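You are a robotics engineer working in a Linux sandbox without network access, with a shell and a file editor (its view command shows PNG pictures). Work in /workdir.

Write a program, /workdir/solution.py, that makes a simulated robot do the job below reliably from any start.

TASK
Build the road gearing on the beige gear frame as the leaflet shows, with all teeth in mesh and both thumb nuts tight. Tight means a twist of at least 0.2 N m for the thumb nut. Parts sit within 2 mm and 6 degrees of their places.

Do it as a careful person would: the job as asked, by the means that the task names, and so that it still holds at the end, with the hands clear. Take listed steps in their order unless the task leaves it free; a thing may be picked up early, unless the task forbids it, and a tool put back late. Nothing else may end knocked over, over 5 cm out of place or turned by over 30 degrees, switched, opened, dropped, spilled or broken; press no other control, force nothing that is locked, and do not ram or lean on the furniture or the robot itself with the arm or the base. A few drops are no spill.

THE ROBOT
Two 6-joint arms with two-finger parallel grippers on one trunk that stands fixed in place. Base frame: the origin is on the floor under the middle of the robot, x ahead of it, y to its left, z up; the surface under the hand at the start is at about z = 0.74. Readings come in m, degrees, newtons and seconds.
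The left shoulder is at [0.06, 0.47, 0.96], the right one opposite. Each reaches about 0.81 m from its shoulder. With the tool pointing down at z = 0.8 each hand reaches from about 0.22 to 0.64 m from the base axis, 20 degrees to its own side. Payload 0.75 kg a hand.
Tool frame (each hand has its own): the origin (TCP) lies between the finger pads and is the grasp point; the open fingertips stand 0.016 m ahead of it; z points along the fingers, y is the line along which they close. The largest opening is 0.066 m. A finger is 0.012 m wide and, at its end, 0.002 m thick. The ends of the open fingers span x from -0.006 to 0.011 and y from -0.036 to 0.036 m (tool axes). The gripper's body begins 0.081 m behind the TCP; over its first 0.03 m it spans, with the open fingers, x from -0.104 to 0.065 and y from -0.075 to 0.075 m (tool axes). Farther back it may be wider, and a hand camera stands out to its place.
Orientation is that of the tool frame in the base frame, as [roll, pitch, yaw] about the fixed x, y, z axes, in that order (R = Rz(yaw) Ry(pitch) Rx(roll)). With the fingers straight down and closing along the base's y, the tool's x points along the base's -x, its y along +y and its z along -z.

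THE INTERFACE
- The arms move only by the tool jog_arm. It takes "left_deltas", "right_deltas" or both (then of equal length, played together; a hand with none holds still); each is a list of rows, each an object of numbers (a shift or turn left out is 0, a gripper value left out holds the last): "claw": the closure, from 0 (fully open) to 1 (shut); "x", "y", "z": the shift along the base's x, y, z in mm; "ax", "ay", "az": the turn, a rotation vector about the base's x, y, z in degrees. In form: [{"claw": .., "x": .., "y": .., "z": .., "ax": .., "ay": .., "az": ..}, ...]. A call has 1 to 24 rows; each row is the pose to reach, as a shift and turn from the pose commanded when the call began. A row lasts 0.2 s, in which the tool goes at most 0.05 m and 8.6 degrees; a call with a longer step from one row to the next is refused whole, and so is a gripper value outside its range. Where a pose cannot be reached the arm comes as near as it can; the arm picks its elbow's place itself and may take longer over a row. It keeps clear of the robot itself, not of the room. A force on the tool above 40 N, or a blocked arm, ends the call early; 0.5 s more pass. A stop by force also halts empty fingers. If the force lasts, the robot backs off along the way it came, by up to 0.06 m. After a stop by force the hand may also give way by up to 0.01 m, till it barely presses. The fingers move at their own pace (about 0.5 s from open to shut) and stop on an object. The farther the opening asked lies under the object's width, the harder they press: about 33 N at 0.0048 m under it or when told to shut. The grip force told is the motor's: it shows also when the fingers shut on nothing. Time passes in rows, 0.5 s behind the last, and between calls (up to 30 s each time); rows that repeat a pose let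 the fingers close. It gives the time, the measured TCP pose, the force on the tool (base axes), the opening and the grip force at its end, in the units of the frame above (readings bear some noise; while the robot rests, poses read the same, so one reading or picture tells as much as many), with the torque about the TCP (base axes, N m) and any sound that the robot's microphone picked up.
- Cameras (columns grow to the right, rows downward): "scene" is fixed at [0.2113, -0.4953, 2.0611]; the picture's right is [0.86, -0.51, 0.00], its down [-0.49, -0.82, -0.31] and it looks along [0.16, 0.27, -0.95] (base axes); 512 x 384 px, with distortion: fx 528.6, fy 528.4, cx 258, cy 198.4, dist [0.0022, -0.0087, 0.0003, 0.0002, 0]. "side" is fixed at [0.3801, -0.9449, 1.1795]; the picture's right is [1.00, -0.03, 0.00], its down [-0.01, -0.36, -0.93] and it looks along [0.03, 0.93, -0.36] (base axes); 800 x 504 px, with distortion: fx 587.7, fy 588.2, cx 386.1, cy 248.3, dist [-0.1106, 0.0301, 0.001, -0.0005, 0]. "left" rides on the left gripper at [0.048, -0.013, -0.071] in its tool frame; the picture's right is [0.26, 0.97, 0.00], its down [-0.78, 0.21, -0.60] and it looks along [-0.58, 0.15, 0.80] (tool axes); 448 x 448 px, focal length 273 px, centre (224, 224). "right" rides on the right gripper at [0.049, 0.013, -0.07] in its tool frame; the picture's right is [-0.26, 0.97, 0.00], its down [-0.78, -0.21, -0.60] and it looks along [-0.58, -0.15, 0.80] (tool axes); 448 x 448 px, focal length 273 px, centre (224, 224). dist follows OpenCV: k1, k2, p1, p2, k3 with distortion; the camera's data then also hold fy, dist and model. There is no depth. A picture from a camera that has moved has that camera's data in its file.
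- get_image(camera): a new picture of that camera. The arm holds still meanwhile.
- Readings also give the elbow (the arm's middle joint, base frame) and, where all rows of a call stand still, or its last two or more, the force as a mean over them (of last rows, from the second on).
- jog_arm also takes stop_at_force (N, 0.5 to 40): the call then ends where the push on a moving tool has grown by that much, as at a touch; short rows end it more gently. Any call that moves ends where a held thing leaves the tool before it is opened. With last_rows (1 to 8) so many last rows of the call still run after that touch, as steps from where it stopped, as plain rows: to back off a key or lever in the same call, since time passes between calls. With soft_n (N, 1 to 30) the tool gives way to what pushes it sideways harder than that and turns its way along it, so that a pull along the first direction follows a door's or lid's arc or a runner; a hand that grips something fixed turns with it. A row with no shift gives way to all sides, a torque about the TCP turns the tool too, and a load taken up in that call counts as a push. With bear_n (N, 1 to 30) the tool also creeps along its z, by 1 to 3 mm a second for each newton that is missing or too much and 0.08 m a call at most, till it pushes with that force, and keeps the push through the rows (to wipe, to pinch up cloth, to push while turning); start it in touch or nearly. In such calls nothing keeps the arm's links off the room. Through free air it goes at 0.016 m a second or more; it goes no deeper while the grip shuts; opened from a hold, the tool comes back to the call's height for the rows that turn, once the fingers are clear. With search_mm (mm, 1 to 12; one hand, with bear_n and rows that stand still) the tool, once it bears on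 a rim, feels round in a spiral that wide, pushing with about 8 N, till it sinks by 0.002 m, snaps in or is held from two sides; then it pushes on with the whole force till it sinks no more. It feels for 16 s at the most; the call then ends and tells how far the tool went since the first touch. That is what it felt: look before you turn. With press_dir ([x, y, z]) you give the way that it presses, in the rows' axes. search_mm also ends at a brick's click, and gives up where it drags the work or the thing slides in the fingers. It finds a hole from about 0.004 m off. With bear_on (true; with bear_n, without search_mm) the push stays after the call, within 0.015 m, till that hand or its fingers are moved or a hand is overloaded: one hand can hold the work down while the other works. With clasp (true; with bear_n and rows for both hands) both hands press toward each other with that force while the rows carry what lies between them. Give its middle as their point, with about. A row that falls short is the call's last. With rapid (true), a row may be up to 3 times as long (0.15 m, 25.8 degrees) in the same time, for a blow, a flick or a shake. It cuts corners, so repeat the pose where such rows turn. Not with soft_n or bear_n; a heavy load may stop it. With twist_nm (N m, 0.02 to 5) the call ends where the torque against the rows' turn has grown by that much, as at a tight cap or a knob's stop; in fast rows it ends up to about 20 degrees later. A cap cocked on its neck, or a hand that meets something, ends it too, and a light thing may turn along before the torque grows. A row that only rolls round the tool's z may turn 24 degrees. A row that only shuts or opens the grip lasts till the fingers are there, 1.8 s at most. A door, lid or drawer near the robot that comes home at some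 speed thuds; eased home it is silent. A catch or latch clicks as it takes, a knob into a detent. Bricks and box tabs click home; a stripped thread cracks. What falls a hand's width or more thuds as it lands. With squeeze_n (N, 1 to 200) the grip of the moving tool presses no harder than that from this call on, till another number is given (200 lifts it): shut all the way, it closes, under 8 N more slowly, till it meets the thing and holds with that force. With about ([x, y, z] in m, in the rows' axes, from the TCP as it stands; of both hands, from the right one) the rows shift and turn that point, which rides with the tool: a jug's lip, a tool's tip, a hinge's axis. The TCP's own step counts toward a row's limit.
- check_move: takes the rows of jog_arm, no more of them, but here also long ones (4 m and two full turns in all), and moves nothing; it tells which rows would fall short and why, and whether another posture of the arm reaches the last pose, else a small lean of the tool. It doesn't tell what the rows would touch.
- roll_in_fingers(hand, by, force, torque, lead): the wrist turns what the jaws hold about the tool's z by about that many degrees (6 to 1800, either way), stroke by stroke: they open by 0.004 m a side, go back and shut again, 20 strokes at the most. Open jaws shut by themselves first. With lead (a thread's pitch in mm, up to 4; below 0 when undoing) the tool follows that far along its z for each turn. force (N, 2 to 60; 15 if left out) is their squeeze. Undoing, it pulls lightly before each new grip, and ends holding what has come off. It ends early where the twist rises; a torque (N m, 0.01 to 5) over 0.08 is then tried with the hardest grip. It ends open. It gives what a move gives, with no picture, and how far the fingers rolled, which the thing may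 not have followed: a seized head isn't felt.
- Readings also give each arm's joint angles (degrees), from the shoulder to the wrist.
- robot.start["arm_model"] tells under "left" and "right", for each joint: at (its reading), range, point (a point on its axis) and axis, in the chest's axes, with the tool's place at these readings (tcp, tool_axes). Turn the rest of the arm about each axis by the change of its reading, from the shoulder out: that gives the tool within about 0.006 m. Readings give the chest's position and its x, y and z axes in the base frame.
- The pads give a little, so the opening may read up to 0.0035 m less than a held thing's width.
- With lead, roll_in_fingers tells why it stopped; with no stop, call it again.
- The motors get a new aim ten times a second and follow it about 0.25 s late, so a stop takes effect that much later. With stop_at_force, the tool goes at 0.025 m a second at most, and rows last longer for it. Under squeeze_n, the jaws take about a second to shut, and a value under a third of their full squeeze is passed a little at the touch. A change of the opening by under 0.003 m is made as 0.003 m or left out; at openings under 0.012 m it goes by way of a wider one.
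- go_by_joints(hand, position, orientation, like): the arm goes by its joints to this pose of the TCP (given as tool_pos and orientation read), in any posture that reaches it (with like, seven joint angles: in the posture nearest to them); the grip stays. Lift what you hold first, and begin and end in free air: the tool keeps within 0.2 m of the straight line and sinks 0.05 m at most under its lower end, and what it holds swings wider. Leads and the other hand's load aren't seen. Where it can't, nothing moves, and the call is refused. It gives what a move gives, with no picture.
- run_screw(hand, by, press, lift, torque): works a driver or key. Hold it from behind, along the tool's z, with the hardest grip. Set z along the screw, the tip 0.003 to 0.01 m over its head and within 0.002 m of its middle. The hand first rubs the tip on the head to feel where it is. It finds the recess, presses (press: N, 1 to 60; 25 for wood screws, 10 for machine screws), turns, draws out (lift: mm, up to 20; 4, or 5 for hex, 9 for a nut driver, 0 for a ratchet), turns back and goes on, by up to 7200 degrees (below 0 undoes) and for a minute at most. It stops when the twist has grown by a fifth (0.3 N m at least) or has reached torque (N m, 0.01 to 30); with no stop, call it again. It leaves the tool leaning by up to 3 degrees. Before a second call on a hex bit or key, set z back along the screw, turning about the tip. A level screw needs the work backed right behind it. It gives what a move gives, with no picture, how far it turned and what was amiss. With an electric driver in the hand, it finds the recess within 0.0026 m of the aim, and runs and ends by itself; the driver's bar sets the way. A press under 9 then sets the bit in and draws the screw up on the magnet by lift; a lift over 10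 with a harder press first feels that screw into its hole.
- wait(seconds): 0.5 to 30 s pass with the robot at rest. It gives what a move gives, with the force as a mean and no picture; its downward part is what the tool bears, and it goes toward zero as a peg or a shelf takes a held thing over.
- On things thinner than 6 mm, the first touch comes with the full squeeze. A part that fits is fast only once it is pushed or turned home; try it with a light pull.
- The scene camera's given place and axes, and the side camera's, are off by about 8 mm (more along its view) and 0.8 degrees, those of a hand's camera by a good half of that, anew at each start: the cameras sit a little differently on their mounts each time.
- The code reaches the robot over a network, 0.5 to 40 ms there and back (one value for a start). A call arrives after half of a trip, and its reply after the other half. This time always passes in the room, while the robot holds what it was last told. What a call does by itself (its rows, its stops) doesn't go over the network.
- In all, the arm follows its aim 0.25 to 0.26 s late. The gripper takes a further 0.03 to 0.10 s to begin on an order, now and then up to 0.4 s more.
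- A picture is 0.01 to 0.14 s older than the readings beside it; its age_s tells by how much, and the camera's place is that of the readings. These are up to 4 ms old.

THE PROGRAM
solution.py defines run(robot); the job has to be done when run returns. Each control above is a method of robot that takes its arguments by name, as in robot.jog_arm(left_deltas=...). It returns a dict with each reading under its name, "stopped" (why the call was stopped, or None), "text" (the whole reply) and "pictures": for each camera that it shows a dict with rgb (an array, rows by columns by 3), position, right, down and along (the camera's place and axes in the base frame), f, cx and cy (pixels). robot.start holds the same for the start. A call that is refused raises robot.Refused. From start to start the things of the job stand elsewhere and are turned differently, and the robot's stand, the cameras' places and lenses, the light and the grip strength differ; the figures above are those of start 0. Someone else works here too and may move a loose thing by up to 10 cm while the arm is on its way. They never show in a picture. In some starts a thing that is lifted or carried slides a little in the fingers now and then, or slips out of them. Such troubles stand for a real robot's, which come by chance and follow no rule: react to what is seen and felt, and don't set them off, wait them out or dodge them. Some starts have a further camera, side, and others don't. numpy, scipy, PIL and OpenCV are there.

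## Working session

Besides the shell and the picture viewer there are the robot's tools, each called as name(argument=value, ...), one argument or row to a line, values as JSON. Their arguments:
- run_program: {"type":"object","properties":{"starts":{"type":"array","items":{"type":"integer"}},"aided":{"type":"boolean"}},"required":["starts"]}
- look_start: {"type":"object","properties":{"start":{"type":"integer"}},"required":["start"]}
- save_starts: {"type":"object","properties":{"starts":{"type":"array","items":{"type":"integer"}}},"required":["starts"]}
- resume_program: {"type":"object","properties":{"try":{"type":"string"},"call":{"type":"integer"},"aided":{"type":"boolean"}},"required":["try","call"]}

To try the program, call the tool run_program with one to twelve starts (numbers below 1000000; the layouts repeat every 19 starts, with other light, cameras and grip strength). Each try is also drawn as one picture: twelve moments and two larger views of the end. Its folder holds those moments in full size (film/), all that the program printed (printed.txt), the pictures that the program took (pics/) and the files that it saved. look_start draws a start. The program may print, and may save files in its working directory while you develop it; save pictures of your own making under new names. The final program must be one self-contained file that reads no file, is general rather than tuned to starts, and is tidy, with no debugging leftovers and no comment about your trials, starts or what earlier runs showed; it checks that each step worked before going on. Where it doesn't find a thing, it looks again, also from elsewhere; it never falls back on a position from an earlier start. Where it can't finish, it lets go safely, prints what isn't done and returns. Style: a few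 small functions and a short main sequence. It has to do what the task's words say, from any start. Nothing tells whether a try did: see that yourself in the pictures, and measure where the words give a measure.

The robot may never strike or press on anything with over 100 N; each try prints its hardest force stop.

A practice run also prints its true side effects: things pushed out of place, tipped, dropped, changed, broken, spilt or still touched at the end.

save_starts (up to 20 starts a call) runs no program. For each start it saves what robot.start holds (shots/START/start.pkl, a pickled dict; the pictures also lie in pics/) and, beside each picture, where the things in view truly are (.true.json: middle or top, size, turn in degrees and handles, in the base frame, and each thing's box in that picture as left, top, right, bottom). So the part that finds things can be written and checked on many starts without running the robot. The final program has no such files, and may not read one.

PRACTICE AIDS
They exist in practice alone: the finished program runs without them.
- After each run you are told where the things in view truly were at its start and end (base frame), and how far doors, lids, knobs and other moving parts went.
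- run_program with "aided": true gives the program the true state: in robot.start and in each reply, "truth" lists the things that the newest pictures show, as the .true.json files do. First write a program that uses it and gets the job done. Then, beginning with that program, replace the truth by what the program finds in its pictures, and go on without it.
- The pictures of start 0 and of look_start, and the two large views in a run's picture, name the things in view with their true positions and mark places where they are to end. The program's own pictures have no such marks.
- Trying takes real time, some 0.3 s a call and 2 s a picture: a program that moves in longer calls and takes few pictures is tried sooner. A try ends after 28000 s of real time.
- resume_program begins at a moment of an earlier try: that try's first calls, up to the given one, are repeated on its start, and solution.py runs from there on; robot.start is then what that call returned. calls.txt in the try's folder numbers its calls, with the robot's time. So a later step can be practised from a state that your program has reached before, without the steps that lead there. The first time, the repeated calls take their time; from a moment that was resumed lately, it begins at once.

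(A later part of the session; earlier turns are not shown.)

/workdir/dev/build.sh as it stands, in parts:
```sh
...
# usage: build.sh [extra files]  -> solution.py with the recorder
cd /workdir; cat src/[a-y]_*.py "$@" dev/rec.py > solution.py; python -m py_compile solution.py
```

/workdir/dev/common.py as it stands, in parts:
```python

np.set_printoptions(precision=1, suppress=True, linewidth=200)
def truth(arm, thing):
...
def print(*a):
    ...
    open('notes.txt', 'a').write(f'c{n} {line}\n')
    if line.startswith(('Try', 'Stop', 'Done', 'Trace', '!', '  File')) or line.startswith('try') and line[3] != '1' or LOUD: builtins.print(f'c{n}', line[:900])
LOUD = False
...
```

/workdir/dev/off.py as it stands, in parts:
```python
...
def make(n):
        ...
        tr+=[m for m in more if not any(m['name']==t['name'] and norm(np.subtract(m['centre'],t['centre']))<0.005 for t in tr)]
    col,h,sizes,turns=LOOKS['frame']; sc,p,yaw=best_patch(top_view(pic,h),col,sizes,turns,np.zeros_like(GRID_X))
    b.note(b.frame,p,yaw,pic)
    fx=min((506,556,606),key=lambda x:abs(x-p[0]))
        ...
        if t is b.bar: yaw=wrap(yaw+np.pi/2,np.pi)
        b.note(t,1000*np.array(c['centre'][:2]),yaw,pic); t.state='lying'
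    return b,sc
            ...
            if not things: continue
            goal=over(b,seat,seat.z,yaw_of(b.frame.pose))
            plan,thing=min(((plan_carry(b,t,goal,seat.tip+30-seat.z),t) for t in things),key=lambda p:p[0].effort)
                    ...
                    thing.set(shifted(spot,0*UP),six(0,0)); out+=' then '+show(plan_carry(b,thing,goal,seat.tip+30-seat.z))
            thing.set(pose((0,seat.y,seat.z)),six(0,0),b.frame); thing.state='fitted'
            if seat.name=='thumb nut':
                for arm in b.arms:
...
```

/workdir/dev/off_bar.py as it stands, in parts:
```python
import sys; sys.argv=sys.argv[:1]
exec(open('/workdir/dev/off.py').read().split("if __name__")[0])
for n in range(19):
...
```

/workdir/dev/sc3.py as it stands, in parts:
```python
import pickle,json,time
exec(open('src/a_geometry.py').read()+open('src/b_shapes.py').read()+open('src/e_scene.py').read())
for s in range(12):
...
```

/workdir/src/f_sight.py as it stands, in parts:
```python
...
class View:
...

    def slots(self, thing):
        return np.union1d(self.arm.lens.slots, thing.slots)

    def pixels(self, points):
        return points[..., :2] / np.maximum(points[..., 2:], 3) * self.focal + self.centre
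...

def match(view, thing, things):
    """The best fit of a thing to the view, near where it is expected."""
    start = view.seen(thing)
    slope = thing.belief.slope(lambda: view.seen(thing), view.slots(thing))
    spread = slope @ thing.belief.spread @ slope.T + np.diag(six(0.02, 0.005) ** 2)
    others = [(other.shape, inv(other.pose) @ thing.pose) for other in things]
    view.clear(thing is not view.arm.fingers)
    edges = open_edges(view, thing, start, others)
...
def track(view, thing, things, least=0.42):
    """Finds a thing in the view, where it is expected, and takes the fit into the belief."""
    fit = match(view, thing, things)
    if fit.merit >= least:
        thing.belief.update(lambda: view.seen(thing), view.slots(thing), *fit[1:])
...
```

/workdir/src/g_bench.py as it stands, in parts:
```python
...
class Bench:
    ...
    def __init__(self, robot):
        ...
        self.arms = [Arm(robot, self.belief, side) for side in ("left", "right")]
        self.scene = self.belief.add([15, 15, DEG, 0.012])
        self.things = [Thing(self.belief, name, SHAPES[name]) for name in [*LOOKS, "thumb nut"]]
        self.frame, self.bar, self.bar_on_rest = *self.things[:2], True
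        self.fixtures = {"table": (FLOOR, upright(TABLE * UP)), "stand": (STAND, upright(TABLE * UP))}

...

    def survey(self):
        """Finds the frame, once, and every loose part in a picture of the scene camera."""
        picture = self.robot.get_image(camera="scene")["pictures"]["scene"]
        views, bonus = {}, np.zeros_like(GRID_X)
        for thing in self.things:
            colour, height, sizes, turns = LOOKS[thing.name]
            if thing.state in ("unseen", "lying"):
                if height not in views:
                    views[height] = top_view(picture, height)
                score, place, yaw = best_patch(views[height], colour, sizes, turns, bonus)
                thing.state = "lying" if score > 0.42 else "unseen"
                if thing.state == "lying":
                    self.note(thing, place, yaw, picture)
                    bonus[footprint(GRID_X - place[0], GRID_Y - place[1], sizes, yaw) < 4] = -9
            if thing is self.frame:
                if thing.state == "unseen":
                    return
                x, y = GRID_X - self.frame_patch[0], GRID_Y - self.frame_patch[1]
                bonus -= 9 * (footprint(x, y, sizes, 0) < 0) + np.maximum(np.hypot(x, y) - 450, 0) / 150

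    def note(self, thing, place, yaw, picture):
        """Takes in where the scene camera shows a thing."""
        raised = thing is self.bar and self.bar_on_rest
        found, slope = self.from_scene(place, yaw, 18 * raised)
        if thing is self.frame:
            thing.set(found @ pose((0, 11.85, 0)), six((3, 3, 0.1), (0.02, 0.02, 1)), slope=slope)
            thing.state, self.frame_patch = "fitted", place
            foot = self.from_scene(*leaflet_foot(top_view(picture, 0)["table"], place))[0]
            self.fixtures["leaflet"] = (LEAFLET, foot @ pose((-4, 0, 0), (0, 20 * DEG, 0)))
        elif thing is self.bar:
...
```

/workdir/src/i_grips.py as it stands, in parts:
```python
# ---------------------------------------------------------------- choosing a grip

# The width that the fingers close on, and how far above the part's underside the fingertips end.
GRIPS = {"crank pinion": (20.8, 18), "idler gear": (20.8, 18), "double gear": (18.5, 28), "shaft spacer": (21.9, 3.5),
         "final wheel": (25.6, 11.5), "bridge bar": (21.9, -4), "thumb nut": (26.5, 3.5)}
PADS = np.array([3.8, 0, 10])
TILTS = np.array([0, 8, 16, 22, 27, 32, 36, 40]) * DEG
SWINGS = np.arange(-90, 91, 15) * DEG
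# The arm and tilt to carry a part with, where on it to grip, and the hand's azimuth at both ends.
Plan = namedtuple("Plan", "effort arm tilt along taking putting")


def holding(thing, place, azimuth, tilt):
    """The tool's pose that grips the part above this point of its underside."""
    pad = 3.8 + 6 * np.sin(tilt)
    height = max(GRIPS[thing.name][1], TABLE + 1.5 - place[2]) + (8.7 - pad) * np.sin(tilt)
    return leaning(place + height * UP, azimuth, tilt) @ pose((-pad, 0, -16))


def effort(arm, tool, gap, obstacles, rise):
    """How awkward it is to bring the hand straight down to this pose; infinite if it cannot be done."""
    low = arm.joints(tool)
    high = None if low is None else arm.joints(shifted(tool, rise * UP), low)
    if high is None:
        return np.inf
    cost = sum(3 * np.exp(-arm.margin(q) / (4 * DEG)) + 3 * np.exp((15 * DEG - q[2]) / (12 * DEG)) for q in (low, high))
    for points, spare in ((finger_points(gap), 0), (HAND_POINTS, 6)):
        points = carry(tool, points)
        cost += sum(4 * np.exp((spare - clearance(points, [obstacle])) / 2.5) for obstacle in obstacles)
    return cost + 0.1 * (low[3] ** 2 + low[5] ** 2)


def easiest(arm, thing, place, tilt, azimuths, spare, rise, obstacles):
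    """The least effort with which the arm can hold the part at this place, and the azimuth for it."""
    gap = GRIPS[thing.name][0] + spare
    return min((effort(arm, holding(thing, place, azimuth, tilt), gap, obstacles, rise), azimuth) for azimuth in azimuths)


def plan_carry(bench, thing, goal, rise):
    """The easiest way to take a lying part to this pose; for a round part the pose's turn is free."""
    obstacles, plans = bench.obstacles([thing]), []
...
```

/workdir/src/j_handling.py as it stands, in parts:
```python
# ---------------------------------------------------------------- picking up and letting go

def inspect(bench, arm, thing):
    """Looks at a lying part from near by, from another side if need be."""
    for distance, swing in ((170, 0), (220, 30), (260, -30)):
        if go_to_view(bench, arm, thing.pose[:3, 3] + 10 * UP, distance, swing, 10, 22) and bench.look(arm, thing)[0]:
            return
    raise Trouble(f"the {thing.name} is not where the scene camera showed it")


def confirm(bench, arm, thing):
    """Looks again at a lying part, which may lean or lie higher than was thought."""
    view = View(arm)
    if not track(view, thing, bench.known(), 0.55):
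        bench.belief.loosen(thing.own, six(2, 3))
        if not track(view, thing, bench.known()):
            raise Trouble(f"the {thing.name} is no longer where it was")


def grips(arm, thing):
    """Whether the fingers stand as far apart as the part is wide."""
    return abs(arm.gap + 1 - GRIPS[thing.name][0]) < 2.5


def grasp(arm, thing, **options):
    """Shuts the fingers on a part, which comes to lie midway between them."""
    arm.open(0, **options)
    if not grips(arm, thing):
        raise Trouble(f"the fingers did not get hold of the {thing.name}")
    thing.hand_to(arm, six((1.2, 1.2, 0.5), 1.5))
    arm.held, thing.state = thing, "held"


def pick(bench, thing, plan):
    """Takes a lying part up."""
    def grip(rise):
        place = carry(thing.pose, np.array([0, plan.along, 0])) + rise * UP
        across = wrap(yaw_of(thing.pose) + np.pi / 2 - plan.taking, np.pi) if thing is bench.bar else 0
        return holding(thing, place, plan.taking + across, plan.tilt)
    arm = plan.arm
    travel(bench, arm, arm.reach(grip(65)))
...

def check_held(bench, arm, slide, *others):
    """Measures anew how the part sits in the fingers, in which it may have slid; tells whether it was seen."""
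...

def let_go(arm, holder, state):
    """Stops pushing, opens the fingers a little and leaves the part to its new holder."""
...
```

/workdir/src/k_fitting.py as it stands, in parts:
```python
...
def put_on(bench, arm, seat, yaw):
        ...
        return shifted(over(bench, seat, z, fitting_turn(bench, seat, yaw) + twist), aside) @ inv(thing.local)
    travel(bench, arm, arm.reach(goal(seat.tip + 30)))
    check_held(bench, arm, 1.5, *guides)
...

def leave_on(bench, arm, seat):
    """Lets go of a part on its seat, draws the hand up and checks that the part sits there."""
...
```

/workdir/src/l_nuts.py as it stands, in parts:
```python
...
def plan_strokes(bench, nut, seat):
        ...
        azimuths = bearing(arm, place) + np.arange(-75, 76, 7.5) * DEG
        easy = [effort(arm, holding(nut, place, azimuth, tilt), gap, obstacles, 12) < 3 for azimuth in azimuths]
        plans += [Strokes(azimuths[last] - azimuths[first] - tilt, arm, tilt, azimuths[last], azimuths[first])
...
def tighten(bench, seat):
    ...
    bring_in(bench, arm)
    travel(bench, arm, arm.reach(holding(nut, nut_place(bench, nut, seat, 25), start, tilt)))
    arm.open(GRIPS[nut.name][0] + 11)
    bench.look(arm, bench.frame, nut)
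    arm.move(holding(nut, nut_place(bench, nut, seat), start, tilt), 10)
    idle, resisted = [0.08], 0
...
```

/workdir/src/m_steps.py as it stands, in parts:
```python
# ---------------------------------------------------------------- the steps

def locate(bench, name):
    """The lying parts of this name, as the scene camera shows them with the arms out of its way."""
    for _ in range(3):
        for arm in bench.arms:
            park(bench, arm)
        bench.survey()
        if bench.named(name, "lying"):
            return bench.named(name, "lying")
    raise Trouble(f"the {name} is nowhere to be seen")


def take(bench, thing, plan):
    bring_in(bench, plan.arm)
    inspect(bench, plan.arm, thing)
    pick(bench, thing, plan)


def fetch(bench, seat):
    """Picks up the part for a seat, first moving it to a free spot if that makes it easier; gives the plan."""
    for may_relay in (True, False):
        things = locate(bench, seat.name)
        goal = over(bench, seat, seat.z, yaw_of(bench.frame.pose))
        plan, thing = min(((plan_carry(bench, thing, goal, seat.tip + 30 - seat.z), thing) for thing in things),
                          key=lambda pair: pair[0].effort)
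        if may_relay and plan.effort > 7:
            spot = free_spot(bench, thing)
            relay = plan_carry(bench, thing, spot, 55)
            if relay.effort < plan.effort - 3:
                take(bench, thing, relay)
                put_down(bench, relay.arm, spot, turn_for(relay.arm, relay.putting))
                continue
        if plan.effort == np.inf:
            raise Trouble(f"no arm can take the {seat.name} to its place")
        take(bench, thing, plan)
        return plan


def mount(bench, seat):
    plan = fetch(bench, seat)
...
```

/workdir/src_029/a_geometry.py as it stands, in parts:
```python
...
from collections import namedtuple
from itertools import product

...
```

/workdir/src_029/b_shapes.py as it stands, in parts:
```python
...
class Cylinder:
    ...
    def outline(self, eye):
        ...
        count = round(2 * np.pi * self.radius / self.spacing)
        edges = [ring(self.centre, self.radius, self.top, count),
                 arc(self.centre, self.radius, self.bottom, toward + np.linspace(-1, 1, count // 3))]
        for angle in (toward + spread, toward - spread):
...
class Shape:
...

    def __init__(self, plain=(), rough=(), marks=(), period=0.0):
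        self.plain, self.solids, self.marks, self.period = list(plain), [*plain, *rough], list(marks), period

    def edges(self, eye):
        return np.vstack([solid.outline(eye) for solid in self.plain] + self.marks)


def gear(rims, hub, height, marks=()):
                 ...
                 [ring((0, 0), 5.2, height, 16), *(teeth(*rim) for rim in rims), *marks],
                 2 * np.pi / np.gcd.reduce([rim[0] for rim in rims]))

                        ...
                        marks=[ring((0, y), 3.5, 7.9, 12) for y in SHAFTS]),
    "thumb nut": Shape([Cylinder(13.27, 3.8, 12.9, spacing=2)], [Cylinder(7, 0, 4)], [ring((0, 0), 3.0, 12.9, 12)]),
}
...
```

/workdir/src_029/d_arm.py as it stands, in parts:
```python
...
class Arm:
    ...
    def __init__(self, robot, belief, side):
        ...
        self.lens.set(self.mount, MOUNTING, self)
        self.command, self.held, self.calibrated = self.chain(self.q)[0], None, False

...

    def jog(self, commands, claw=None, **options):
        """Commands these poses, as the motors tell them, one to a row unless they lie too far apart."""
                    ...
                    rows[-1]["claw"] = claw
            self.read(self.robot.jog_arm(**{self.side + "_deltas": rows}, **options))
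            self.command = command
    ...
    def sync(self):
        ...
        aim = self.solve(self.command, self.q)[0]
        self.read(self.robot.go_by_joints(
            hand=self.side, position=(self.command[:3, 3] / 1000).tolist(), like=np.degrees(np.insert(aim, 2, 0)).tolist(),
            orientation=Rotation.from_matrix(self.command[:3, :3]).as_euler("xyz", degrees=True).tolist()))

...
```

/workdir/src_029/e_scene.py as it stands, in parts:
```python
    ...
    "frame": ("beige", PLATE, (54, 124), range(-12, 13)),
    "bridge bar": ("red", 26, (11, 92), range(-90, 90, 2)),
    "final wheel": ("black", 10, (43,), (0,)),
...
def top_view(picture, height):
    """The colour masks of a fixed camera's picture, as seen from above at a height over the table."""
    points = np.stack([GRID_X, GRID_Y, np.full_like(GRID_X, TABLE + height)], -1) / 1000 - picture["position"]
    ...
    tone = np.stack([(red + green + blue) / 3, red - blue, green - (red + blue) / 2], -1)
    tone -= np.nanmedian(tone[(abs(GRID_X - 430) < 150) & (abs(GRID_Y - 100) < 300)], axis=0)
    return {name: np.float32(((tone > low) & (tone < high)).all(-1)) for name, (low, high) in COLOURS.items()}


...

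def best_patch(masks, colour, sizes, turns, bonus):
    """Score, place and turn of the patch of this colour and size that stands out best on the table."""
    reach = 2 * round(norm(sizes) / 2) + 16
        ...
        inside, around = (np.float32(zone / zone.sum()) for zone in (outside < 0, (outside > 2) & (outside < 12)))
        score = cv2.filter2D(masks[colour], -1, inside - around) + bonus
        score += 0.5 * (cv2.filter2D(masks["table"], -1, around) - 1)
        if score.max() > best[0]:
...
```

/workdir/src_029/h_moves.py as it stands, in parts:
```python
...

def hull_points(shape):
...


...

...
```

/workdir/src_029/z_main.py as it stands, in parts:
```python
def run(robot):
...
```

View /workdir/v/a.png

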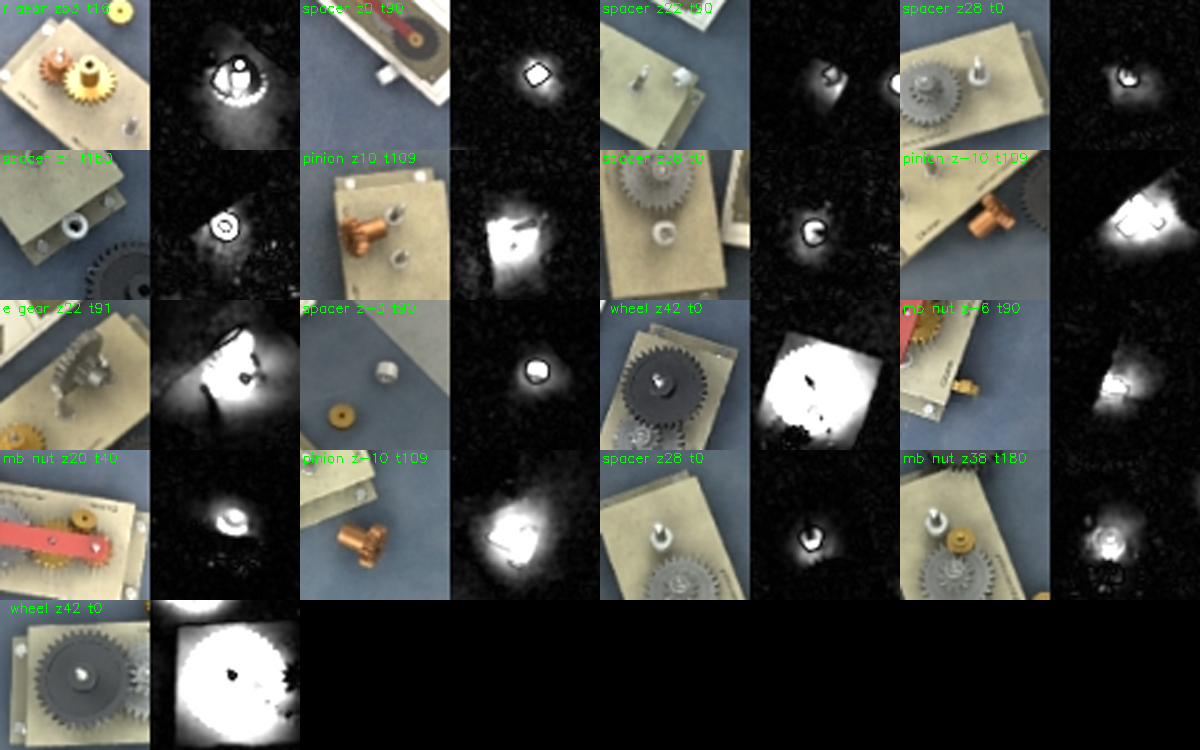

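```bash
cd /workdir && python - <<'E'
def sub(f,a,b):
    s=open(f).read(); assert s.count(a)>=1,(f,a); open(f,'w').write(s.replace(a,b,1))

# ---- shapes
sub('src/b_shapes.py','''        edges = [ring(self.centre, self.radius, self.top, count),
                 arc(self.centre, self.radius, self.bottom, toward + np.linspace(-1, 1, count // 3))]''','''        near, far = (self.top, self.bottom) if eye[2] > self.bottom else (self.bottom, self.top)
        edges = [ring(self.centre, self.radius, near, count),
                 arc(self.centre, self.radius, far, toward + np.linspace(-1, 1, count // 3))]''')
sub('src/b_shapes.py','''    def __init__(self, plain=(), rough=(), marks=(), period=0.0):
        self.plain, self.solids, self.marks, self.period = list(plain), [*plain, *rough], list(marks), period

    def edges(self, eye):
        return np.vstack([solid.outline(eye) for solid in self.plain] + self.marks)
''','''    def __init__(self, plain=(), rough=(), marks=(), below=(), period=0.0):
        self.plain, self.solids, self.period = list(plain), [*plain, *rough], period
        self.marks, self.below = list(marks), list(below)

    def edges(self, eye):
        return np.vstack([solid.outline(eye) for solid in self.plain] + self.marks + self.below * int(eye[2] < 0))

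    def hull(self):
        return np.vstack([solid.outline(np.full(3, far))[::2, :3] for solid in self.solids for far in (1e3, -1e3)])
''')
sub('src/b_shapes.py','''                 2 * np.pi / np.gcd''','''                 [ring((0, 0), 5.2, 0, 16), teeth(rims[0][0], rims[0][2], 0)],
                 2 * np.pi / np.gcd''')
sub('src/b_shapes.py','''Shape([Cylinder(13.27, 3.8, 12.9, spacing=2)], [Cylinder(7, 0, 4)], [ring((0, 0), 3.0, 12.9, 12)]),''','''Shape([Cylinder(13.27, 3.8, 12.9, spacing=2)], [Cylinder(7, 0, 4)], [ring((0, 0), 3.0, 12.9, 12)],
                       [ring((0, 0), 3.0, 0, 12), ring((0, 0), 7, 0, 22)]),''')

# ---- arm
sub('src/d_arm.py','''self.read(self.robot.jog_arm(**{self.side + "_deltas": rows}, **options))''','''self.call("jog_arm", **{self.side + "_deltas": rows}, **options)''')
sub('src/d_arm.py','''        self.read(self.robot.go_by_joints(
            hand=self.side, position=(self.command[:3, 3] / 1000).tolist(), like=np.degrees(np.insert(aim, 2, 0)).tolist(),
            orientation=Rotation.from_matrix(self.command[:3, :3]).as_euler("xyz", degrees=True).tolist()))''','''        self.call("go_by_joints", hand=self.side, position=(self.command[:3, 3] / 1000).tolist(),
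                  orientation=Rotation.from_matrix(self.command[:3, :3]).as_euler("xyz", degrees=True).tolist(),
                  like=np.degrees(np.insert(aim, 2, 0)).tolist())''')
sub('src/d_arm.py','''    def jog(self''','''    def call(self, control, **arguments):
        try:
            self.read(getattr(self.robot, control)(**arguments))
        except self.robot.Refused as refusal:
            raise Trouble(f"the {self.side} arm refused a move: {refusal}") from refusal

    def jog(self''')
sub('src/d_arm.py','''self.command, self.held, self.calibrated = self.chain(self.q)[0], None, False''','''self.command, self.held, self.grip, self.calibrated = self.chain(self.q)[0], None, None, False''')

# ---- scene
s=open('src/e_scene.py').read()
s=s.replace('''    """The colour masks of a fixed camera's picture, as seen from above at a height over the table."""''','''    """The tones of a fixed camera's picture, as seen from above at a height over the table."""''')
s=s.replace('''    tone -= np.nanmedian(tone[(abs(GRID_X - 430) < 150) & (abs(GRID_Y - 100) < 300)], axis=0)
    return {name: np.float32(((tone > low) & (tone < high)).all(-1)) for name, (low, high) in COLOURS.items()}
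''','''    return tone - np.nanmedian(tone[(abs(GRID_X - 430) < 150) & (abs(GRID_Y - 100) < 300)], axis=0)


def coloured(tones, colour):
    low, high = COLOURS[colour]
    return np.float32(((tones > low) & (tones < high)).all(-1))


def newly_covered(tones, earlier, colour):
    """Where something, best of this colour, has come to lie since an earlier view; shadows count little."""
    changed = norm((tones - earlier) * (0.2, 1, 1.5), axis=-1) > 0.13
    return np.float32(changed * (1 - coloured(tones, "table")) * (0.7 + 0.3 * coloured(tones, colour)))
''')
s=s.replace('''def best_patch(masks, colour, sizes, turns, bonus):
    """Score, place and turn of the patch of this colour and size that stands out best on the table."""''','''def best_patch(mask, ground, sizes, turns, bonus):
    """Score, place and turn of the patch of this size in a mask that stands out best on the ground."""''')
s=s.replace('masks[colour]','mask').replace('masks["table"]','ground')
open('src/e_scene.py','w').write(s)

# ---- sight
s=open('src/f_sight.py').read()
a=s.index('def match('); b=s.index('    view.clear(thing is not')
s=s[:a]+'''def match(view, thing, things, start, spread):
    """The best fit of a thing to the view, within the spread of a pose in the camera's axes."""
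    place = view.arm.lens.pose @ start
    others = [(other.shape, np.eye(4) if other is thing else inv(other.pose) @ place) for other in things]
'''+s[b:]
s=s.replace('''    fit = match(view, thing, things)
''','''    fit = match(view, thing, things, view.seen(thing), view.doubt(thing))
''')
s=s.replace('''    def pixels(self''','''    def doubt(self, thing):
        """The spread of that pose."""
        slope = thing.belief.slope(lambda: self.seen(thing), self.slots(thing))
        return slope @ thing.belief.spread @ slope.T + np.diag(six(0.02, 0.005) ** 2)

    def pixels(self''')
s=s.replace('''    def slots(self, thing):
''','''    def slots(self, thing):
        """The unknowns that this pose depends on."""
''')
open('src/f_sight.py','w').write(s)
s=open('dev/rec.py').read()
s=s.replace('''def match(view, thing, things):
    before = view.seen(thing)
    others = [(o.shape, inv(o.pose) @ thing.pose) for o in things]
    f = _match(view, thing, things)
''','''def match(view, thing, things, before, spread):
    f = _match(view, thing, things, before, spread)
    others = [(o.shape, np.eye(4) if o is thing else inv(o.pose) @ view.arm.lens.pose @ f[1]) for o in things]
''')
open('dev/rec.py','w').write(s)

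# ---- bench
s=open('src/g_bench.py').read()
a=s.index('    def survey(self)'); b=s.index('    def note(self')
s=s[:a]+'''    def survey(self):
        """Finds the frame, once, and the loose parts on the table in a picture of the scene camera."""
        self.picture = self.robot.get_image(camera="scene")["pictures"]["scene"]
        self.bonus = np.zeros_like(GRID_X)
        if self.frame.state == "unseen" and not self.spot(self.frame, self.bonus):
            return
        x, y = GRID_X - self.frame_patch[0], GRID_Y - self.frame_patch[1]
        self.bonus = -np.maximum(np.hypot(x, y) - 450, 0) / 150
        for thing in self.things:
            if thing.state in ("unseen", "lying"):
                self.spot(thing, self.bonus - 9 * (footprint(x, y, LOOKS["frame"][2], 0) < 0))

    def spot(self, thing, bonus, earlier=None):
        """Looks for a thing in the last survey, by its colour or by what has changed since an earlier picture."""
        colour, height, sizes, turns = LOOKS[thing.name]
        height += 18 * (thing is self.bar and self.bar_on_rest)
        tones = top_view(self.picture, height)
        if earlier is None:
            score, place, yaw = best_patch(coloured(tones, colour), coloured(tones, "table"), sizes, turns, bonus)
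        else:
            mask = newly_covered(tones, top_view(earlier, height), colour)
            score, place, yaw = best_patch(mask, 1 - mask, sizes, turns, bonus + 0.25)
        thing.state = "lying" if score > 0.42 else "unseen"
        if thing.state == "lying":
            self.note(thing, place, yaw)
            self.bonus[footprint(GRID_X - place[0], GRID_Y - place[1], sizes, yaw) < 4] = -9
        return score > 0.42

'''+s[b:]
s=s.replace('def note(self, thing, place, yaw, picture):','def note(self, thing, place, yaw):').replace('leaflet_foot(top_view(picture, 0)["table"], place)','leaflet_foot(coloured(top_view(self.picture, 0), "table"), place)')
s=s.replace('''        self.fixtures = {"table"''','''        self.picture = self.earlier = self.bonus = self.frame_patch = None
        self.fixtures = {"table"''')
open('src/g_bench.py','w').write(s)
sub('src/e_scene.py','"bridge bar": ("red", 26,','"bridge bar": ("red", 8,')

# ---- moves
s=open('src/h_moves.py').read()
s=s.replace('''def hull_points(shape):
    return np.vstack([solid.outline(np.array([1e3, 1e3, 1e3]))[::2, :3] for solid in shape.solids])


''','').replace('hull_points(arm.held.shape)','arm.held.shape.hull()')
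s=s.replace('''def bearing(arm''','''def convey(bench, arm, goal):
    """Carries the held part level to this pose of the tool, no higher than it takes to keep clear of everything."""
    points, obstacles = moving_points(arm), bench.obstacles()

    def room(tool):
        return clearance(carry(tool, points), obstacles)
    way, path = straight(arm.pose, goal, 20, 7 * DEG), [arm.q]
    needed = min(20, 0.8 * room(arm.pose), 0.8 * room(goal))
    rises = [next((rise for rise in range(0, 150, 5) if room(shifted(tool, rise * UP)) >= needed), 150) for tool in way]
    for index, tool in enumerate(way):
        path.append(arm.joints(shifted(tool, max(rises[max(index - 1, 0):index + 2]) * UP), path[-1]))
        if path[-1] is None:
            return travel(bench, arm, arm.reach(goal))
    return arm.follow(path[1:] + [arm.reach(goal, path[-1])], 40)


def bearing(arm''')
open('src/h_moves.py','w').write(s)

open('src/i_grips.py','w').write('''# ---------------------------------------------------------------- choosing a grip

# The width that the fingers close on, and how far above the part's underside the fingertips end.
GRIPS = {"crank pinion": (20.8, 18), "idler gear": (20.8, 18), "double gear": (18.5, 28), "shaft spacer": (21.9, 3.5),
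         "final wheel": (25.6, 11.5), "bridge bar": (21.9, -4), "thumb nut": (26.5, 3.5)}
PADS = np.array([4, 0, 11.5])
TILTS = np.array([0, 8, 16, 22, 27, 32, 36, 40]) * DEG
TURNS = np.arange(24) * 15 * DEG
# The arm to carry a part with, the tool's pose in the part's axes, and the part's poses at both ends.
Plan = namedtuple("Plan", "effort arm grip taking putting", defaults=[None] * 4)


def holding(thing, tilt):
    """The tool's pose, in a part's axes, that grips it with the fingers tilted this far from its axis."""
    return leaning((GRIPS[thing.name][1] + 4.6 * (abs(np.cos(tilt)) + abs(np.sin(tilt)))) * UP, 0, tilt) @ pose(-PADS)


def lean_of(T):
    return np.arccos(np.clip(T[2, 2], -1, 1))


def grips_on(bench, thing):
    """The grips that suit a part as it lies, each with what speaks against it."""
    if thing is bench.bar:
        raised = (0, 5.5) if thing.pose[2, 3] > TABLE + 10 else (5.5,)
        grips = [((along / 25) ** 2 + rise / 4 + 2 * (tilt - 15 * DEG) ** 2, upright((0, along, rise), side) @ holding(thing, tilt))
                 for along, rise, side, tilt in product(range(-36, 37, 12), raised, (-np.pi / 2, np.pi / 2), TILTS)]
    elif lean_of(thing.pose) < 40 * DEG:
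        grips = [(2 * (tilt - 15 * DEG) ** 2, holding(thing, tilt)) for tilt in TILTS]
    else:
        grips = [(0, holding(thing, tilt)) for tilt in np.arange(-180, 180, 5) * DEG]
    hand, itself = np.vstack([finger_points(GRIPS[thing.name][0] + 11), HAND_POINTS]), [(thing.shape, np.eye(4))]
    return [(cost, grip) for cost, grip in grips if clearance(carry(grip, hand), itself) > 1]


def spun(bench, thing, place):
    """The poses that are as good as this one for a part, each at no cost: a round one may turn about its axis."""
    return [(0, place @ upright(0, turn)) for turn in TURNS[:1 if thing is bench.bar else None]]


def landings(bench, thing, may_lean):
    """Poses on a free spot of the table, with their costs: upright, or else leaning or on its side."""
    obstacles, hull = bench.obstacles([thing, "table", "stand"]), thing.shape.hull()
    spots = [np.array([x, y, TABLE]) for x in range(300, 460, 15) for y in range(-150, 160, 15)]
    spot = max(spots, key=lambda at: min(clearance(hull[::3] + at, obstacles), 70) - 0.15 * norm(at[:2] - (370, 0)))
    ends = []
    for lean, cost in ((0, 0), (15, 1), (-15, 1), (30, 3), (-30, 3), (90, 12), (-90, 12))[:7 if may_lean else 1]:
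        leant = pose(turn=(0, lean * DEG, 0))
        leant[2, 3] = -carry(leant, hull)[:, 2].min()
        for turn in TURNS:
            end = upright(spot, turn) @ leant
            crowded = 4 * np.exp(-clearance(carry(end, hull), obstacles) / 2.5)
            ends.append((cost + crowded + (thing is bench.bar) * 3 * (1 - np.cos(turn)), end))
    return ends


def effort(arm, tool, gap, obstacles, rise):
    """How awkward it is to bring the hand straight down to this pose; infinite if it cannot be done."""
    if tool[2, 2] > -0.5 or tool[:3, 0] @ heading(bearing(arm, tool[:3, 3])) > 0.3:
        return np.inf
    cost = 0
    for points, spare in ((finger_points(gap), 0), (HAND_POINTS, 6)):
        points = carry(tool, points)
        cost += sum(4 * np.exp((spare - clearance(points, [obstacle])) / 2.5) for obstacle in obstacles)
    low = arm.joints(tool) if cost < 50 else None
    high = None if low is None else arm.joints(shifted(tool, rise * UP), low)
    if high is None:
        return np.inf
    cost += sum(3 * np.exp(-arm.margin(q) / (4 * DEG)) + 3 * np.exp((15 * DEG - q[2]) / (12 * DEG)) for q in (low, high))
    return cost + 0.1 * (low[3] ** 2 + low[5] ** 2)


def easiest(arm, grip, ends, gap, obstacles, rise):
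    """The least effort with which the arm can hold a part by this grip at one of these poses, and that pose."""
    return min(((cost + effort(arm, end @ grip, gap, obstacles, rise), end) for cost, end in ends), key=lambda pair: pair[0])


def plan_carry(bench, thing, goals, rise):
    """The easiest way to take a lying part to one of these poses, which the hand comes down to from this high."""
    obstacles, width, best = bench.obstacles([thing]), GRIPS[thing.name][0], Plan(np.inf)
    for arm, (cost, grip) in product(bench.arms, grips_on(bench, thing)):
        first, taking = easiest(arm, grip, spun(bench, thing, thing.pose), width + 18, obstacles, 65)
        if cost + first < best.effort:
            second, putting = easiest(arm, grip, goals, width + 11, obstacles, rise)
            best = min(best, Plan(cost + first + second, arm, grip, taking, putting), key=lambda plan: plan.effort)
    return best


''')

open('src/j_finding.py','w').write('''# ---------------------------------------------------------------- finding out how a part lies

def likely_poses(bench, thing):
    """The poses that the scene camera cannot tell from the one that it gave."""
    if thing is bench.bar:
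        return [shifted(thing.pose, (z - height(thing)) * UP) @ upright(0, turn) for z in (0, 18) for turn in (0, np.pi)]
    return [thing.pose @ pose((0, 0, 12.9), (np.pi, 0, 0))] if thing.name == "thumb nut" else []


def fallen_turns(bench, thing):
    """Rotations that cover all the ways in which a part may have fallen."""
    if thing is bench.bar:
        return [rotation((yaw_of(thing.pose) + turn) * UP) @ rotation((pitch * DEG, roll * DEG, 0))
                for turn, pitch, roll in product((0, np.pi), range(-24, 25, 8), (-25, 0, 25))]
    leans = np.arange(0, 91 if thing.name == "shaft spacer" else 181, 18) * DEG
    return [rotation(lean * heading(toward))
            for lean in leans for toward in np.linspace(0, 2 * np.pi, max(1, round(16 * np.sin(lean))), endpoint=False)]


def fallen_poses(bench, thing):
    """A pose for each of these rotations on the scene camera's ray, as low as the things below allow."""
    hull, obstacles = thing.shape.hull(), bench.obstacles([thing])
    middle = hull[:, 2].max() / 2 * UP
    centre = carry(thing.pose, middle)
    ray = 1000 * bench.picture["position"] - centre
    places = centre + np.outer(np.arange(TABLE, TABLE + 120, 2) - centre[2], ray / ray[2])
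    poses = []
    for turn in fallen_turns(bench, thing):
        points = (hull - middle) @ turn.T
        place = next((place for place in places if clearance(points + place, obstacles) > -2.5), places[-1])
        poses.append(pose(place, turn) @ pose(-middle))
    return poses


def choose_pose(bench, view, thing, poses, sigmas):
    """Puts a part at the best fit near one of these poses, if that beats its present pose; gives the merit."""
    present = match(view, thing, bench.known(), view.seen(thing), view.doubt(thing))
    fits = [match(view, thing, bench.known(), inv(view.arm.lens.pose) @ other, np.diag(sigmas ** 2)) for other in poses]
    best = best_fit([present, *fits])
    if best.merit > max(present.merit + 0.04, 0.55):
        thing.set(view.arm.lens.pose @ best.seen, sigmas)
    return best.merit


def inspect(bench, arm, thing, seat):
    """Looks at a loose part from near by, from other sides too if need be, to learn just where and how it lies."""
    seated, views = over(bench, seat, seat.z, yaw_of(bench.frame.pose)), 0
    on_seat = [seated] if norm((seated - thing.pose)[:2, 3]) < 40 else []
    for distance, swing in ((170, 0), (200, 40), (220, -40), (260, 15)):
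        if go_to_view(bench, arm, carry(thing.pose, 10 * UP), distance, swing, 10, 22):
            view = View(arm)
            if views:
                if track(view, thing, bench.known(), 0.5):
                    return
                break
            if choose_pose(bench, view, thing, likely_poses(bench, thing) + on_seat, six((4, 4, 1), (1, 1, 5))) > 0.66:
                track(view, thing, bench.known())
                return
            if choose_pose(bench, view, thing, fallen_poses(bench, thing), six(5, 9)) > 0.55:
                views += track(view, thing, bench.known())
    raise Trouble(f"the {thing.name} is not where the scene camera showed it")


def confirm(bench, arm, thing):
    """Looks again at a part, which may lean or lie higher than was thought."""
    view = View(arm)
    if not track(view, thing, bench.known(), 0.55):
        bench.belief.loosen(thing.own, six(2, 3))
        if not track(view, thing, bench.known()):
            raise Trouble(f"the {thing.name} is no longer where it was")


''')

s=open('src/j_handling.py').read()
a=s.index('def check_held'); b=s.index('def let_go')
open('src/j_handling.py','w').write('''# ---------------------------------------------------------------- picking up and letting go

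def grips(arm, thing):
    """Whether the fingers stand as far apart as the part is wide."""
    return abs(arm.gap + 1 - GRIPS[thing.name][0]) < 2.5


def grasp(arm, thing, grip):
    """Shuts the fingers on a part, which comes to lie midway between them."""
    arm.open(0)
    if not grips(arm, thing):
        raise Trouble(f"the fingers did not get hold of the {thing.name}")
    thing.hand_to(arm, six((1.2, 1.2, 0.5), 1.5))
    arm.held, arm.grip, thing.state = thing, grip, "held"


def pick(bench, thing, plan):
    """Takes a loose part up, clear of all around it."""
    def tool(rise):
        turn = 0 if thing is bench.bar else yaw_of(inv(thing.pose) @ plan.taking)
        return shifted(thing.pose @ upright(0, turn) @ plan.grip, rise * UP)
    arm = plan.arm
    bring_in(bench, arm)
    travel(bench, arm, arm.reach(tool(65)))
    arm.open(GRIPS[thing.name][0] + 18)
    for rise in (30, 0):
        confirm(bench, arm, thing)
        arm.move(tool(rise), 10)
    confirm(bench, arm, thing)
    if norm(difference(tool(0), arm.pose)[:3]) > 2:
        arm.move(tool(0))
    grasp(arm, thing, plan.grip)
    bench.look(arm, thing)
    bench.bar_on_rest &= thing is not bench.bar
    lift_clear(bench, arm, 45)


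def lift_clear(bench, arm, least):
    """Lifts the held part straight up, at least this far and off any shaft that it is on."""
    hull, frame = carry(arm.held.pose, arm.held.shape.hull()), [(bench.frame.shape, inv(bench.frame.pose))]
    rise = next(rise for rise in range(least, 200, 5) if clearance(hull + rise * UP, frame) > 12)
    arm.move(shifted(arm.pose, rise * UP), 12)


'''+s[a:b]+'''def let_go(arm):
    """Stops pushing and opens the fingers a little."""
    thing = arm.held
    arm.move(arm.pose)
    thing.hand_to(None, six((0.5, 0.5, 0.7), (1.5, 1.5, 2)))
    arm.held, thing.state = None, "lying"
    arm.open(GRIPS[thing.name][0] + 11)


def as_held(arm, end):
    """A planned pose of the held part, with the part turned about its axis as it truly is in the fingers."""
    return end @ upright(0, yaw_of(arm.grip @ arm.held.local))


def put_down(bench, arm):
    """Sets the held part on a free spot of the table, as upright as the hand can."""
    def goal(z):
        return shifted(spot, (TABLE + z - spot[2, 3]) * UP) @ inv(thing.local)
    thing = arm.held
    ends = landings(bench, thing, arm.grip[2, 2] > -np.cos(42 * DEG))
    cost, spot = easiest(arm, arm.grip, ends, GRIPS[thing.name][0] + 11, bench.obstacles(), 55)
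    if cost == np.inf:
        raise Trouble(f"the {arm.side} arm has nowhere to put the {thing.name}")
    spot = as_held(arm, spot)
    convey(bench, arm, goal(spot[2, 3] - TABLE + 45))
    check_held(bench, arm, 1.5)
    arm.move(goal(spot[2, 3] - TABLE + 6), 10)
    lower(arm, goal, 7)
    let_go(arm)
    arm.move(shifted(arm.pose, 55 * UP), 12)


''')

s=open('src/k_fitting.py').read()
s=s.replace('travel(bench, arm, arm.reach(goal(seat.tip + 30)))','convey(bench, arm, goal(seat.tip + 22))')
s=s[:s.index('def leave_on')]+'''def sits(bench, thing, seat):
    """Whether a part lies level on its seat; if so it counts as fitted from now on."""
    local = inv(bench.frame.pose) @ thing.pose
    askew = thing is bench.bar and abs(yaw_of(local)) > 3 * DEG
    if norm(local[:2, 3] - (0, seat.y)) > 3.5 or abs(local[2, 3] - seat.z) > 2.5 or lean_of(local) > 6 * DEG or askew:
        return False
    thing.hand_to(bench.frame, six(0.1, 0.1))
    thing.state = "fitted"
    return True


def leave_on(bench, arm, seat):
    """Lets go of a part on its seat, draws the hand up and checks that the part sits there."""
    thing = arm.held
    let_go(arm)
    arm.move(shifted(arm.pose, max(STUD_TOP + 15 - seat.z - GRIPS[seat.name][1], 30) * UP), 10)
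    bench.look(arm, bench.frame)
    confirm(bench, arm, thing)
    if not sits(bench, thing, seat):
        raise Trouble(f"the {thing.name} does not sit on its seat")


'''
open('src/k_fitting.py','w').write(s)

s=open('src/l_nuts.py').read()
s=s.replace('holding(nut, place, azimuth, tilt)','upright(place, azimuth) @ holding(nut, tilt)')
s=s.replace('holding(nut, nut_place(bench, nut, seat, 25), start, tilt)','upright(nut_place(bench, nut, seat, 25), start) @ holding(nut, tilt)')
s=s.replace('holding(nut, nut_place(bench, nut, seat), start, tilt)','upright(nut_place(bench, nut, seat), start) @ holding(nut, tilt)')
open('src/l_nuts.py','w').write(s)
E
python - <<'E'
import pickle,numpy as np
s=pickle.load(open('/workdir/shots/0/start.pkl','rb')); print(s['arm_model']['left']['range'])
E
```

```text
[[-175.0, 175.0], [-104.0, 70.0], [0.0, 0.0], [2.0, 178.0], [-175.0, 175.0], [-105.0, 126.0], [-175.0, 175.0]]
```

```bash
cd /workdir && python - <<'E'
def sub(f,a,b):
    s=open(f).read(); assert s.count(a)>=1,(f,a); open(f,'w').write(s.replace(a,b,1))
f='src/i_grips.py'
sub(f,'''# The arm to carry a part with, the tool's pose in the part's axes, and the part's poses at both ends.
Plan = namedtuple("Plan", "effort arm grip taking putting", defaults=[None] * 4)''','''# The arm to carry a part with, the tool's pose in the part's axes, the part's poses at both ends,
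# and whether it goes only to a free spot for now.
Plan = namedtuple("Plan", "effort arm grip taking putting relay", defaults=[None] * 5)''')
sub(f,'''def grips_on(bench, thing):
    """The grips that suit a part as it lies, each with what speaks against it."""''','''def grips_on(bench, thing, start):
    """The grips that suit a part that lies at this pose, each with what speaks against it."""''')
sub(f,'if thing.pose[2, 3] > TABLE + 10','if start[2, 3] > TABLE + 10')
sub(f,'elif lean_of(thing.pose) <','elif lean_of(start) <')
sub(f,'(90, 12), (-90, 12)','(90, 8), (-90, 8)')
sub(f,'''def plan_carry(bench, thing, goals, rise):
    """The easiest way to take a lying part to one of these poses, which the hand comes down to from this high."""''','''def plan_carry(bench, thing, start, goals, rise):
    """The easiest way to take a part from a pose to one of the goals, which the hand comes down to from this high."""''')
sub(f,'grips_on(bench, thing)):','grips_on(bench, thing, start)):')
sub(f,'spun(bench, thing, thing.pose), width','spun(bench, thing, start), width')
s=open(f).read()
s+='''def plan_drag(bench, thing):
    """The arm, the pose of its shut fingertips on a part and the shift that draw the part to an easier place."""
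    def ease(shift):
        ends, gap = spun(bench, thing, shifted(thing.pose, shift)), GRIPS[thing.name][0] + 18
        return norm(shift) / 100 + min(cost + easiest(arm, grip, ends, gap, obstacles, 65)[0]
                                       for arm, (cost, grip) in product(bench.arms, options))
    obstacles, around = bench.obstacles([thing]), bench.obstacles([thing, "table"])
    hull, options = carry(thing.pose, thing.shape.hull()), grips_on(bench, thing, thing.pose)[::3]
    top, least = carry(thing.pose, thing.shape.hull()[:, 2].max() * UP), min(3, clearance(hull, around) - 1)
    presses = [(arm, leaning(top, azimuth, tilt) @ pose((-7, 0, -16)))
               for arm, azimuth, tilt in product(bench.arms, np.arange(48) * 7.5 * DEG, [*TILTS, 45 * DEG])]
    presses = sorted(((effort(arm, tool, 0, obstacles, 25), arm, tool) for arm, tool in presses), key=lambda press: press[0])
    ways = [(np.inf, None, None, None)]
    for shift in (length * heading(turn) for length in (40, 80) for turn in TURNS[::2]):
        if all(clearance(hull + share * shift, around) > least for share in np.linspace(0.1, 1, 8)):
            then = ease(shift)
            ways += [(then + max(first, *(effort(arm, shifted(tool, share * shift), 0, obstacles, 25) for share in (0.5, 1))),
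                      arm, tool, shift) for first, arm, tool in presses[:20] if first < 25]
    return min(ways, key=lambda way: way[0])


'''
open(f,'w').write(s)

s=open('src/j_handling.py').read()
s+='''def drag(bench, thing, arm, tool, shift):
    """Presses the shut fingertips on a part and draws it along the table."""
    bring_in(bench, arm)
    travel(bench, arm, arm.reach(shifted(tool, 25 * UP)))
    on_part = inv(upright(thing.pose[:3, 3])) @ tool
    confirm(bench, arm, thing)
    arm.open(0)
    tool = upright(thing.pose[:3, 3]) @ on_part
    for step_to in (6 * UP, -7 * UP, shift - 7 * UP, shift + 25 * UP):
        arm.move(shifted(tool, step_to), 6)
    arm.open()


'''
open('src/j_handling.py','w').write(s)

open('src/m_steps.py','w').write('''# ---------------------------------------------------------------- the steps

def locate(bench, name):
    """The loose parts of this name as the scene camera shows them, or the one that has strayed."""
    for _ in range(3):
        for arm in bench.arms:
            park(bench, arm)
        bench.survey()
        bench.earlier = bench.earlier or bench.picture
        for thing in bench.named(name, "unseen"):
            if bench.frame.state == "fitted" and bench.spot(thing, bench.bonus, bench.earlier):
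                return [thing]
        if bench.named(name, "lying"):
            return bench.named(name, "lying")
    raise Trouble(f"the {name} is nowhere to be seen")


def plan_fetch(bench, thing, start, seat):
    """The easiest way to get a part from this pose to its seat: straight there, or first to a free spot."""
    goals, rise = spun(bench, thing, over(bench, seat, seat.z, yaw_of(bench.frame.pose))), seat.tip + 22 - seat.z
    direct = plan_carry(bench, thing, start, goals, rise)
    if direct.effort < 7:
        return direct
    spots = landings(bench, thing, lean_of(start) > 40 * DEG)
    relay, onward = plan_carry(bench, thing, start, spots, 55), plan_carry(bench, thing, spots[0][1], goals, rise)
    relay = relay._replace(effort=relay.effort + onward.effort + 1, relay=True)
    return min(direct, relay, key=lambda plan: plan.effort)


def find(bench, seat):
    """The part for a seat, seen from near by with the arm that is likely to take it."""
    plan, thing = min(((plan_fetch(bench, thing, thing.pose, seat), thing) for thing in locate(bench, seat.name)),
                      key=lambda pair: pair[0].effort)
    arm = plan.arm or min(bench.arms, key=lambda arm: norm((thing.pose - arm.shoulder)[:3, 3]))
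    bring_in(bench, arm)
    inspect(bench, arm, thing, seat)
    return thing


def mount(bench, seat):
    """Puts a part on its seat; one that lies badly is first drawn clear, moved or turned over."""
    for _ in range(5):
        thing = find(bench, seat)
        if sits(bench, thing, seat):
            return
        plan = plan_fetch(bench, thing, thing.pose, seat)
        note_plan(bench, thing, plan)
        if plan.effort > 14:
            cost, *way = plan_drag(bench, thing)
            if cost < np.inf and plan_fetch(bench, thing, shifted(thing.pose, way[-1]), seat).effort + 5 < plan.effort:
                print("drag", '%.1f' % cost, way[-1])
                drag(bench, thing, *way)
                continue
        if plan.effort > 35:
            break
        pick(bench, thing, plan)
        if plan.relay:
            put_down(bench, plan.arm)
        else:
            put_on(bench, plan.arm, seat, yaw_of(as_held(plan.arm, plan.putting)))
            leave_on(bench, plan.arm, seat)
            note('left', plan.arm, thing, over(bench, seat, seat.z))
            return
    raise Trouble(f"no hand can take the {seat.name} as it lies")


def back_off(bench, arm):
    """After a trouble: sets down what the hand still holds, or else lets go of it, and lifts the hand clear."""
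    with suppress(Trouble):
        if arm.held and grips(arm, arm.held):
            lift_clear(bench, arm, 0)
            put_down(bench, arm)
    with suppress(Trouble):
        if arm.held:
            arm.held.hand_to(None, six(1, 1))
            arm.held.state, arm.held = "unseen", None
        arm.move(arm.pose)
    with suppress(Trouble):
        if arm.gap < 30:
            arm.open(arm.gap + 11)
        if arm.pose[2, 3] < TABLE + 130:
            arm.move(shifted(arm.pose, 50 * UP), 10)


def persist(bench, action, seat):
    """Tries a step several times, backing off after each trouble; tells whether it worked."""
    bench.earlier = None
    for _ in range(7):
        try:
            action(bench, seat)
            return True
        except Trouble as trouble:
            print("Trouble:", trouble)
            back_off(bench, bench.working)
    return False


''')
sub('src/h_moves.py','''    if not arm.calibrated:
''','''    bench.working = arm
    if not arm.calibrated:
''')
sub('src/g_bench.py','''        self.scene = self.belief''','''        self.working = self.arms[0]
        self.scene = self.belief''')
sub('src/a_geometry.py','from itertools','from contextlib import suppress\nfrom itertools')
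open('src/z_main.py','w').write('''def run(robot):
    bench = Bench(robot)
    steps = [(mount, seat) for seat in SEATS] + [(tighten, seat) for seat in SEATS[-2:]]
    while steps and persist(bench, *steps[0]):
        steps.pop(0)
    for arm in bench.arms:
        with suppress(Trouble):
            park(bench, arm)
    if steps:
        print("Not done:", ", ".join(f"{action.__name__} the {seat.name}" for action, seat in steps))
    else:
        print("Done: the gearing is built and both thumb nuts are tight.")
''')
s=open('src/z_main.py').read().replace(' + [(tighten, seat) for seat in SEATS[-2:]]','')
open('dev/x12.py','w').write(s)
s=open('dev/common.py').read()
s=s.replace("('Try', 'Stop', 'Done',","('Trouble', 'Not done', 'Done', 'drag',")
s+='''def show_plan(plan):
    if plan.effort == np.inf: return 'inf'
    def tool(T): return '%.0f/%.0f' % (np.degrees(np.arctan2(T[2, 0], -T[2, 2])) * -1, np.degrees(wrap(np.arctan2(T[1, 1], T[0, 1]) - np.pi / 2)))
    return '%.1f %s %s>%s al%.0f%s' % (plan.effort, plan.arm.side[0], tool(plan.taking @ plan.grip), tool(plan.putting @ plan.grip), plan.grip[1, 3] + (plan.grip[:3, :3] @ PADS)[1], ' relay lean %.0f' % np.degrees(lean_of(plan.putting)) if plan.relay else '')
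def note_plan(bench, thing, plan):
    f = inv(bench.frame.pose) @ thing.pose
    print('plan', thing.name, '%.0f,%.0f,%.0f t%.0f' % (*f[:3, 3], np.degrees(lean_of(f))), truth(bench.working, thing), '|', show_plan(plan))
'''
open('dev/common.py','w').write(s)
s=open('dev/off.py').read()
s=s.replace("np.set_print","exec(open('/workdir/dev/common.py').read().replace('def print(','def _print('))\nnp.set_print",1)
s=s.replace('''sc,p,yaw=best_patch(top_view(pic,h),col,sizes,turns,np.zeros_like(GRID_X))
    b.note(b.frame,p,yaw,pic)''','''b.picture=pic; b.bonus=np.zeros_like(GRID_X); sc=b.spot(b.frame,b.bonus); p=b.frame_patch''').replace('yaw,pic); t.state','yaw); t.state')
a=s.index("            goal=over("); b=s.index("            thing.set(pose((0,seat.y")
s=s[:a]+'''            plan,thing=min(((plan_fetch(b,t,t.pose,seat),t) for t in things),key=lambda p:p[0].effort)
            out=f'{seat.name:13s} {thing.pose[0,3]:.0f},{thing.pose[1,3]:.0f} '+show_plan(plan)
            if plan.effort>14:
                c,*way=plan_drag(b,thing); out+=f' drag {c:.1f} {way[-1]}'
'''+s[b:]
a=s.index("            if seat.name=='thumb nut':")
s=s[:a]+"            if plan.effort>5 or len(sys.argv)<4: print(out,f'{time.time()-t0:.0f}s',flush=True)\n"
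open('dev/off.py','w').write(s)
E
nproc; python dev/off.py 12 14
```

```text
2
== 12 frame [556.   64.1] 1.00 leaflet [ 172. -121.] -2
crank pinion  408,189 0.2 l 16/-36>16/-30 al0 2s
idler gear    543,282 0.7 l 22/-14>22/-75 al0 2s
double gear   439,280 0.9 l 27/18>27/-45 al0 2s
shaft spacer  563,-190 2.6 r 36/63>36/60 al0 2s
final wheel   381,-212 1.2 r 36/-44>36/45 al0 2s
bridge bar    359,26 1.7 l 32/-118>32/-90 al12 2s
thumb nut     307,270 1.6 l 16/-99>16/-45 al0 8s
thumb nut     660,88 inf drag inf None 17s
== 14 frame [556.   18.9] 1.00 leaflet [124.1  -3.8] -15
crank pinion  569,160 0.5 l 27/-61>27/-30 al0 2s
idler gear    479,11 1.3 l 32/-24>32/-75 al0 3s
double gear   426,290 1.3 l 40/58>40/-45 al0 2s
shaft spacer  381,-271 2.6 r 27/98>27/60 al0 2s
final wheel   433,-113 0.6 r 27/70>27/45 al0 2s
bridge bar    320,-113 2.9 l 40/-107>40/-90 al12 2s
thumb nut     318,144 1.6 l 22/-90>22/-45 al0 10s
thumb nut     456,-197 1.6 r 27/75>27/45 al0 3s
```

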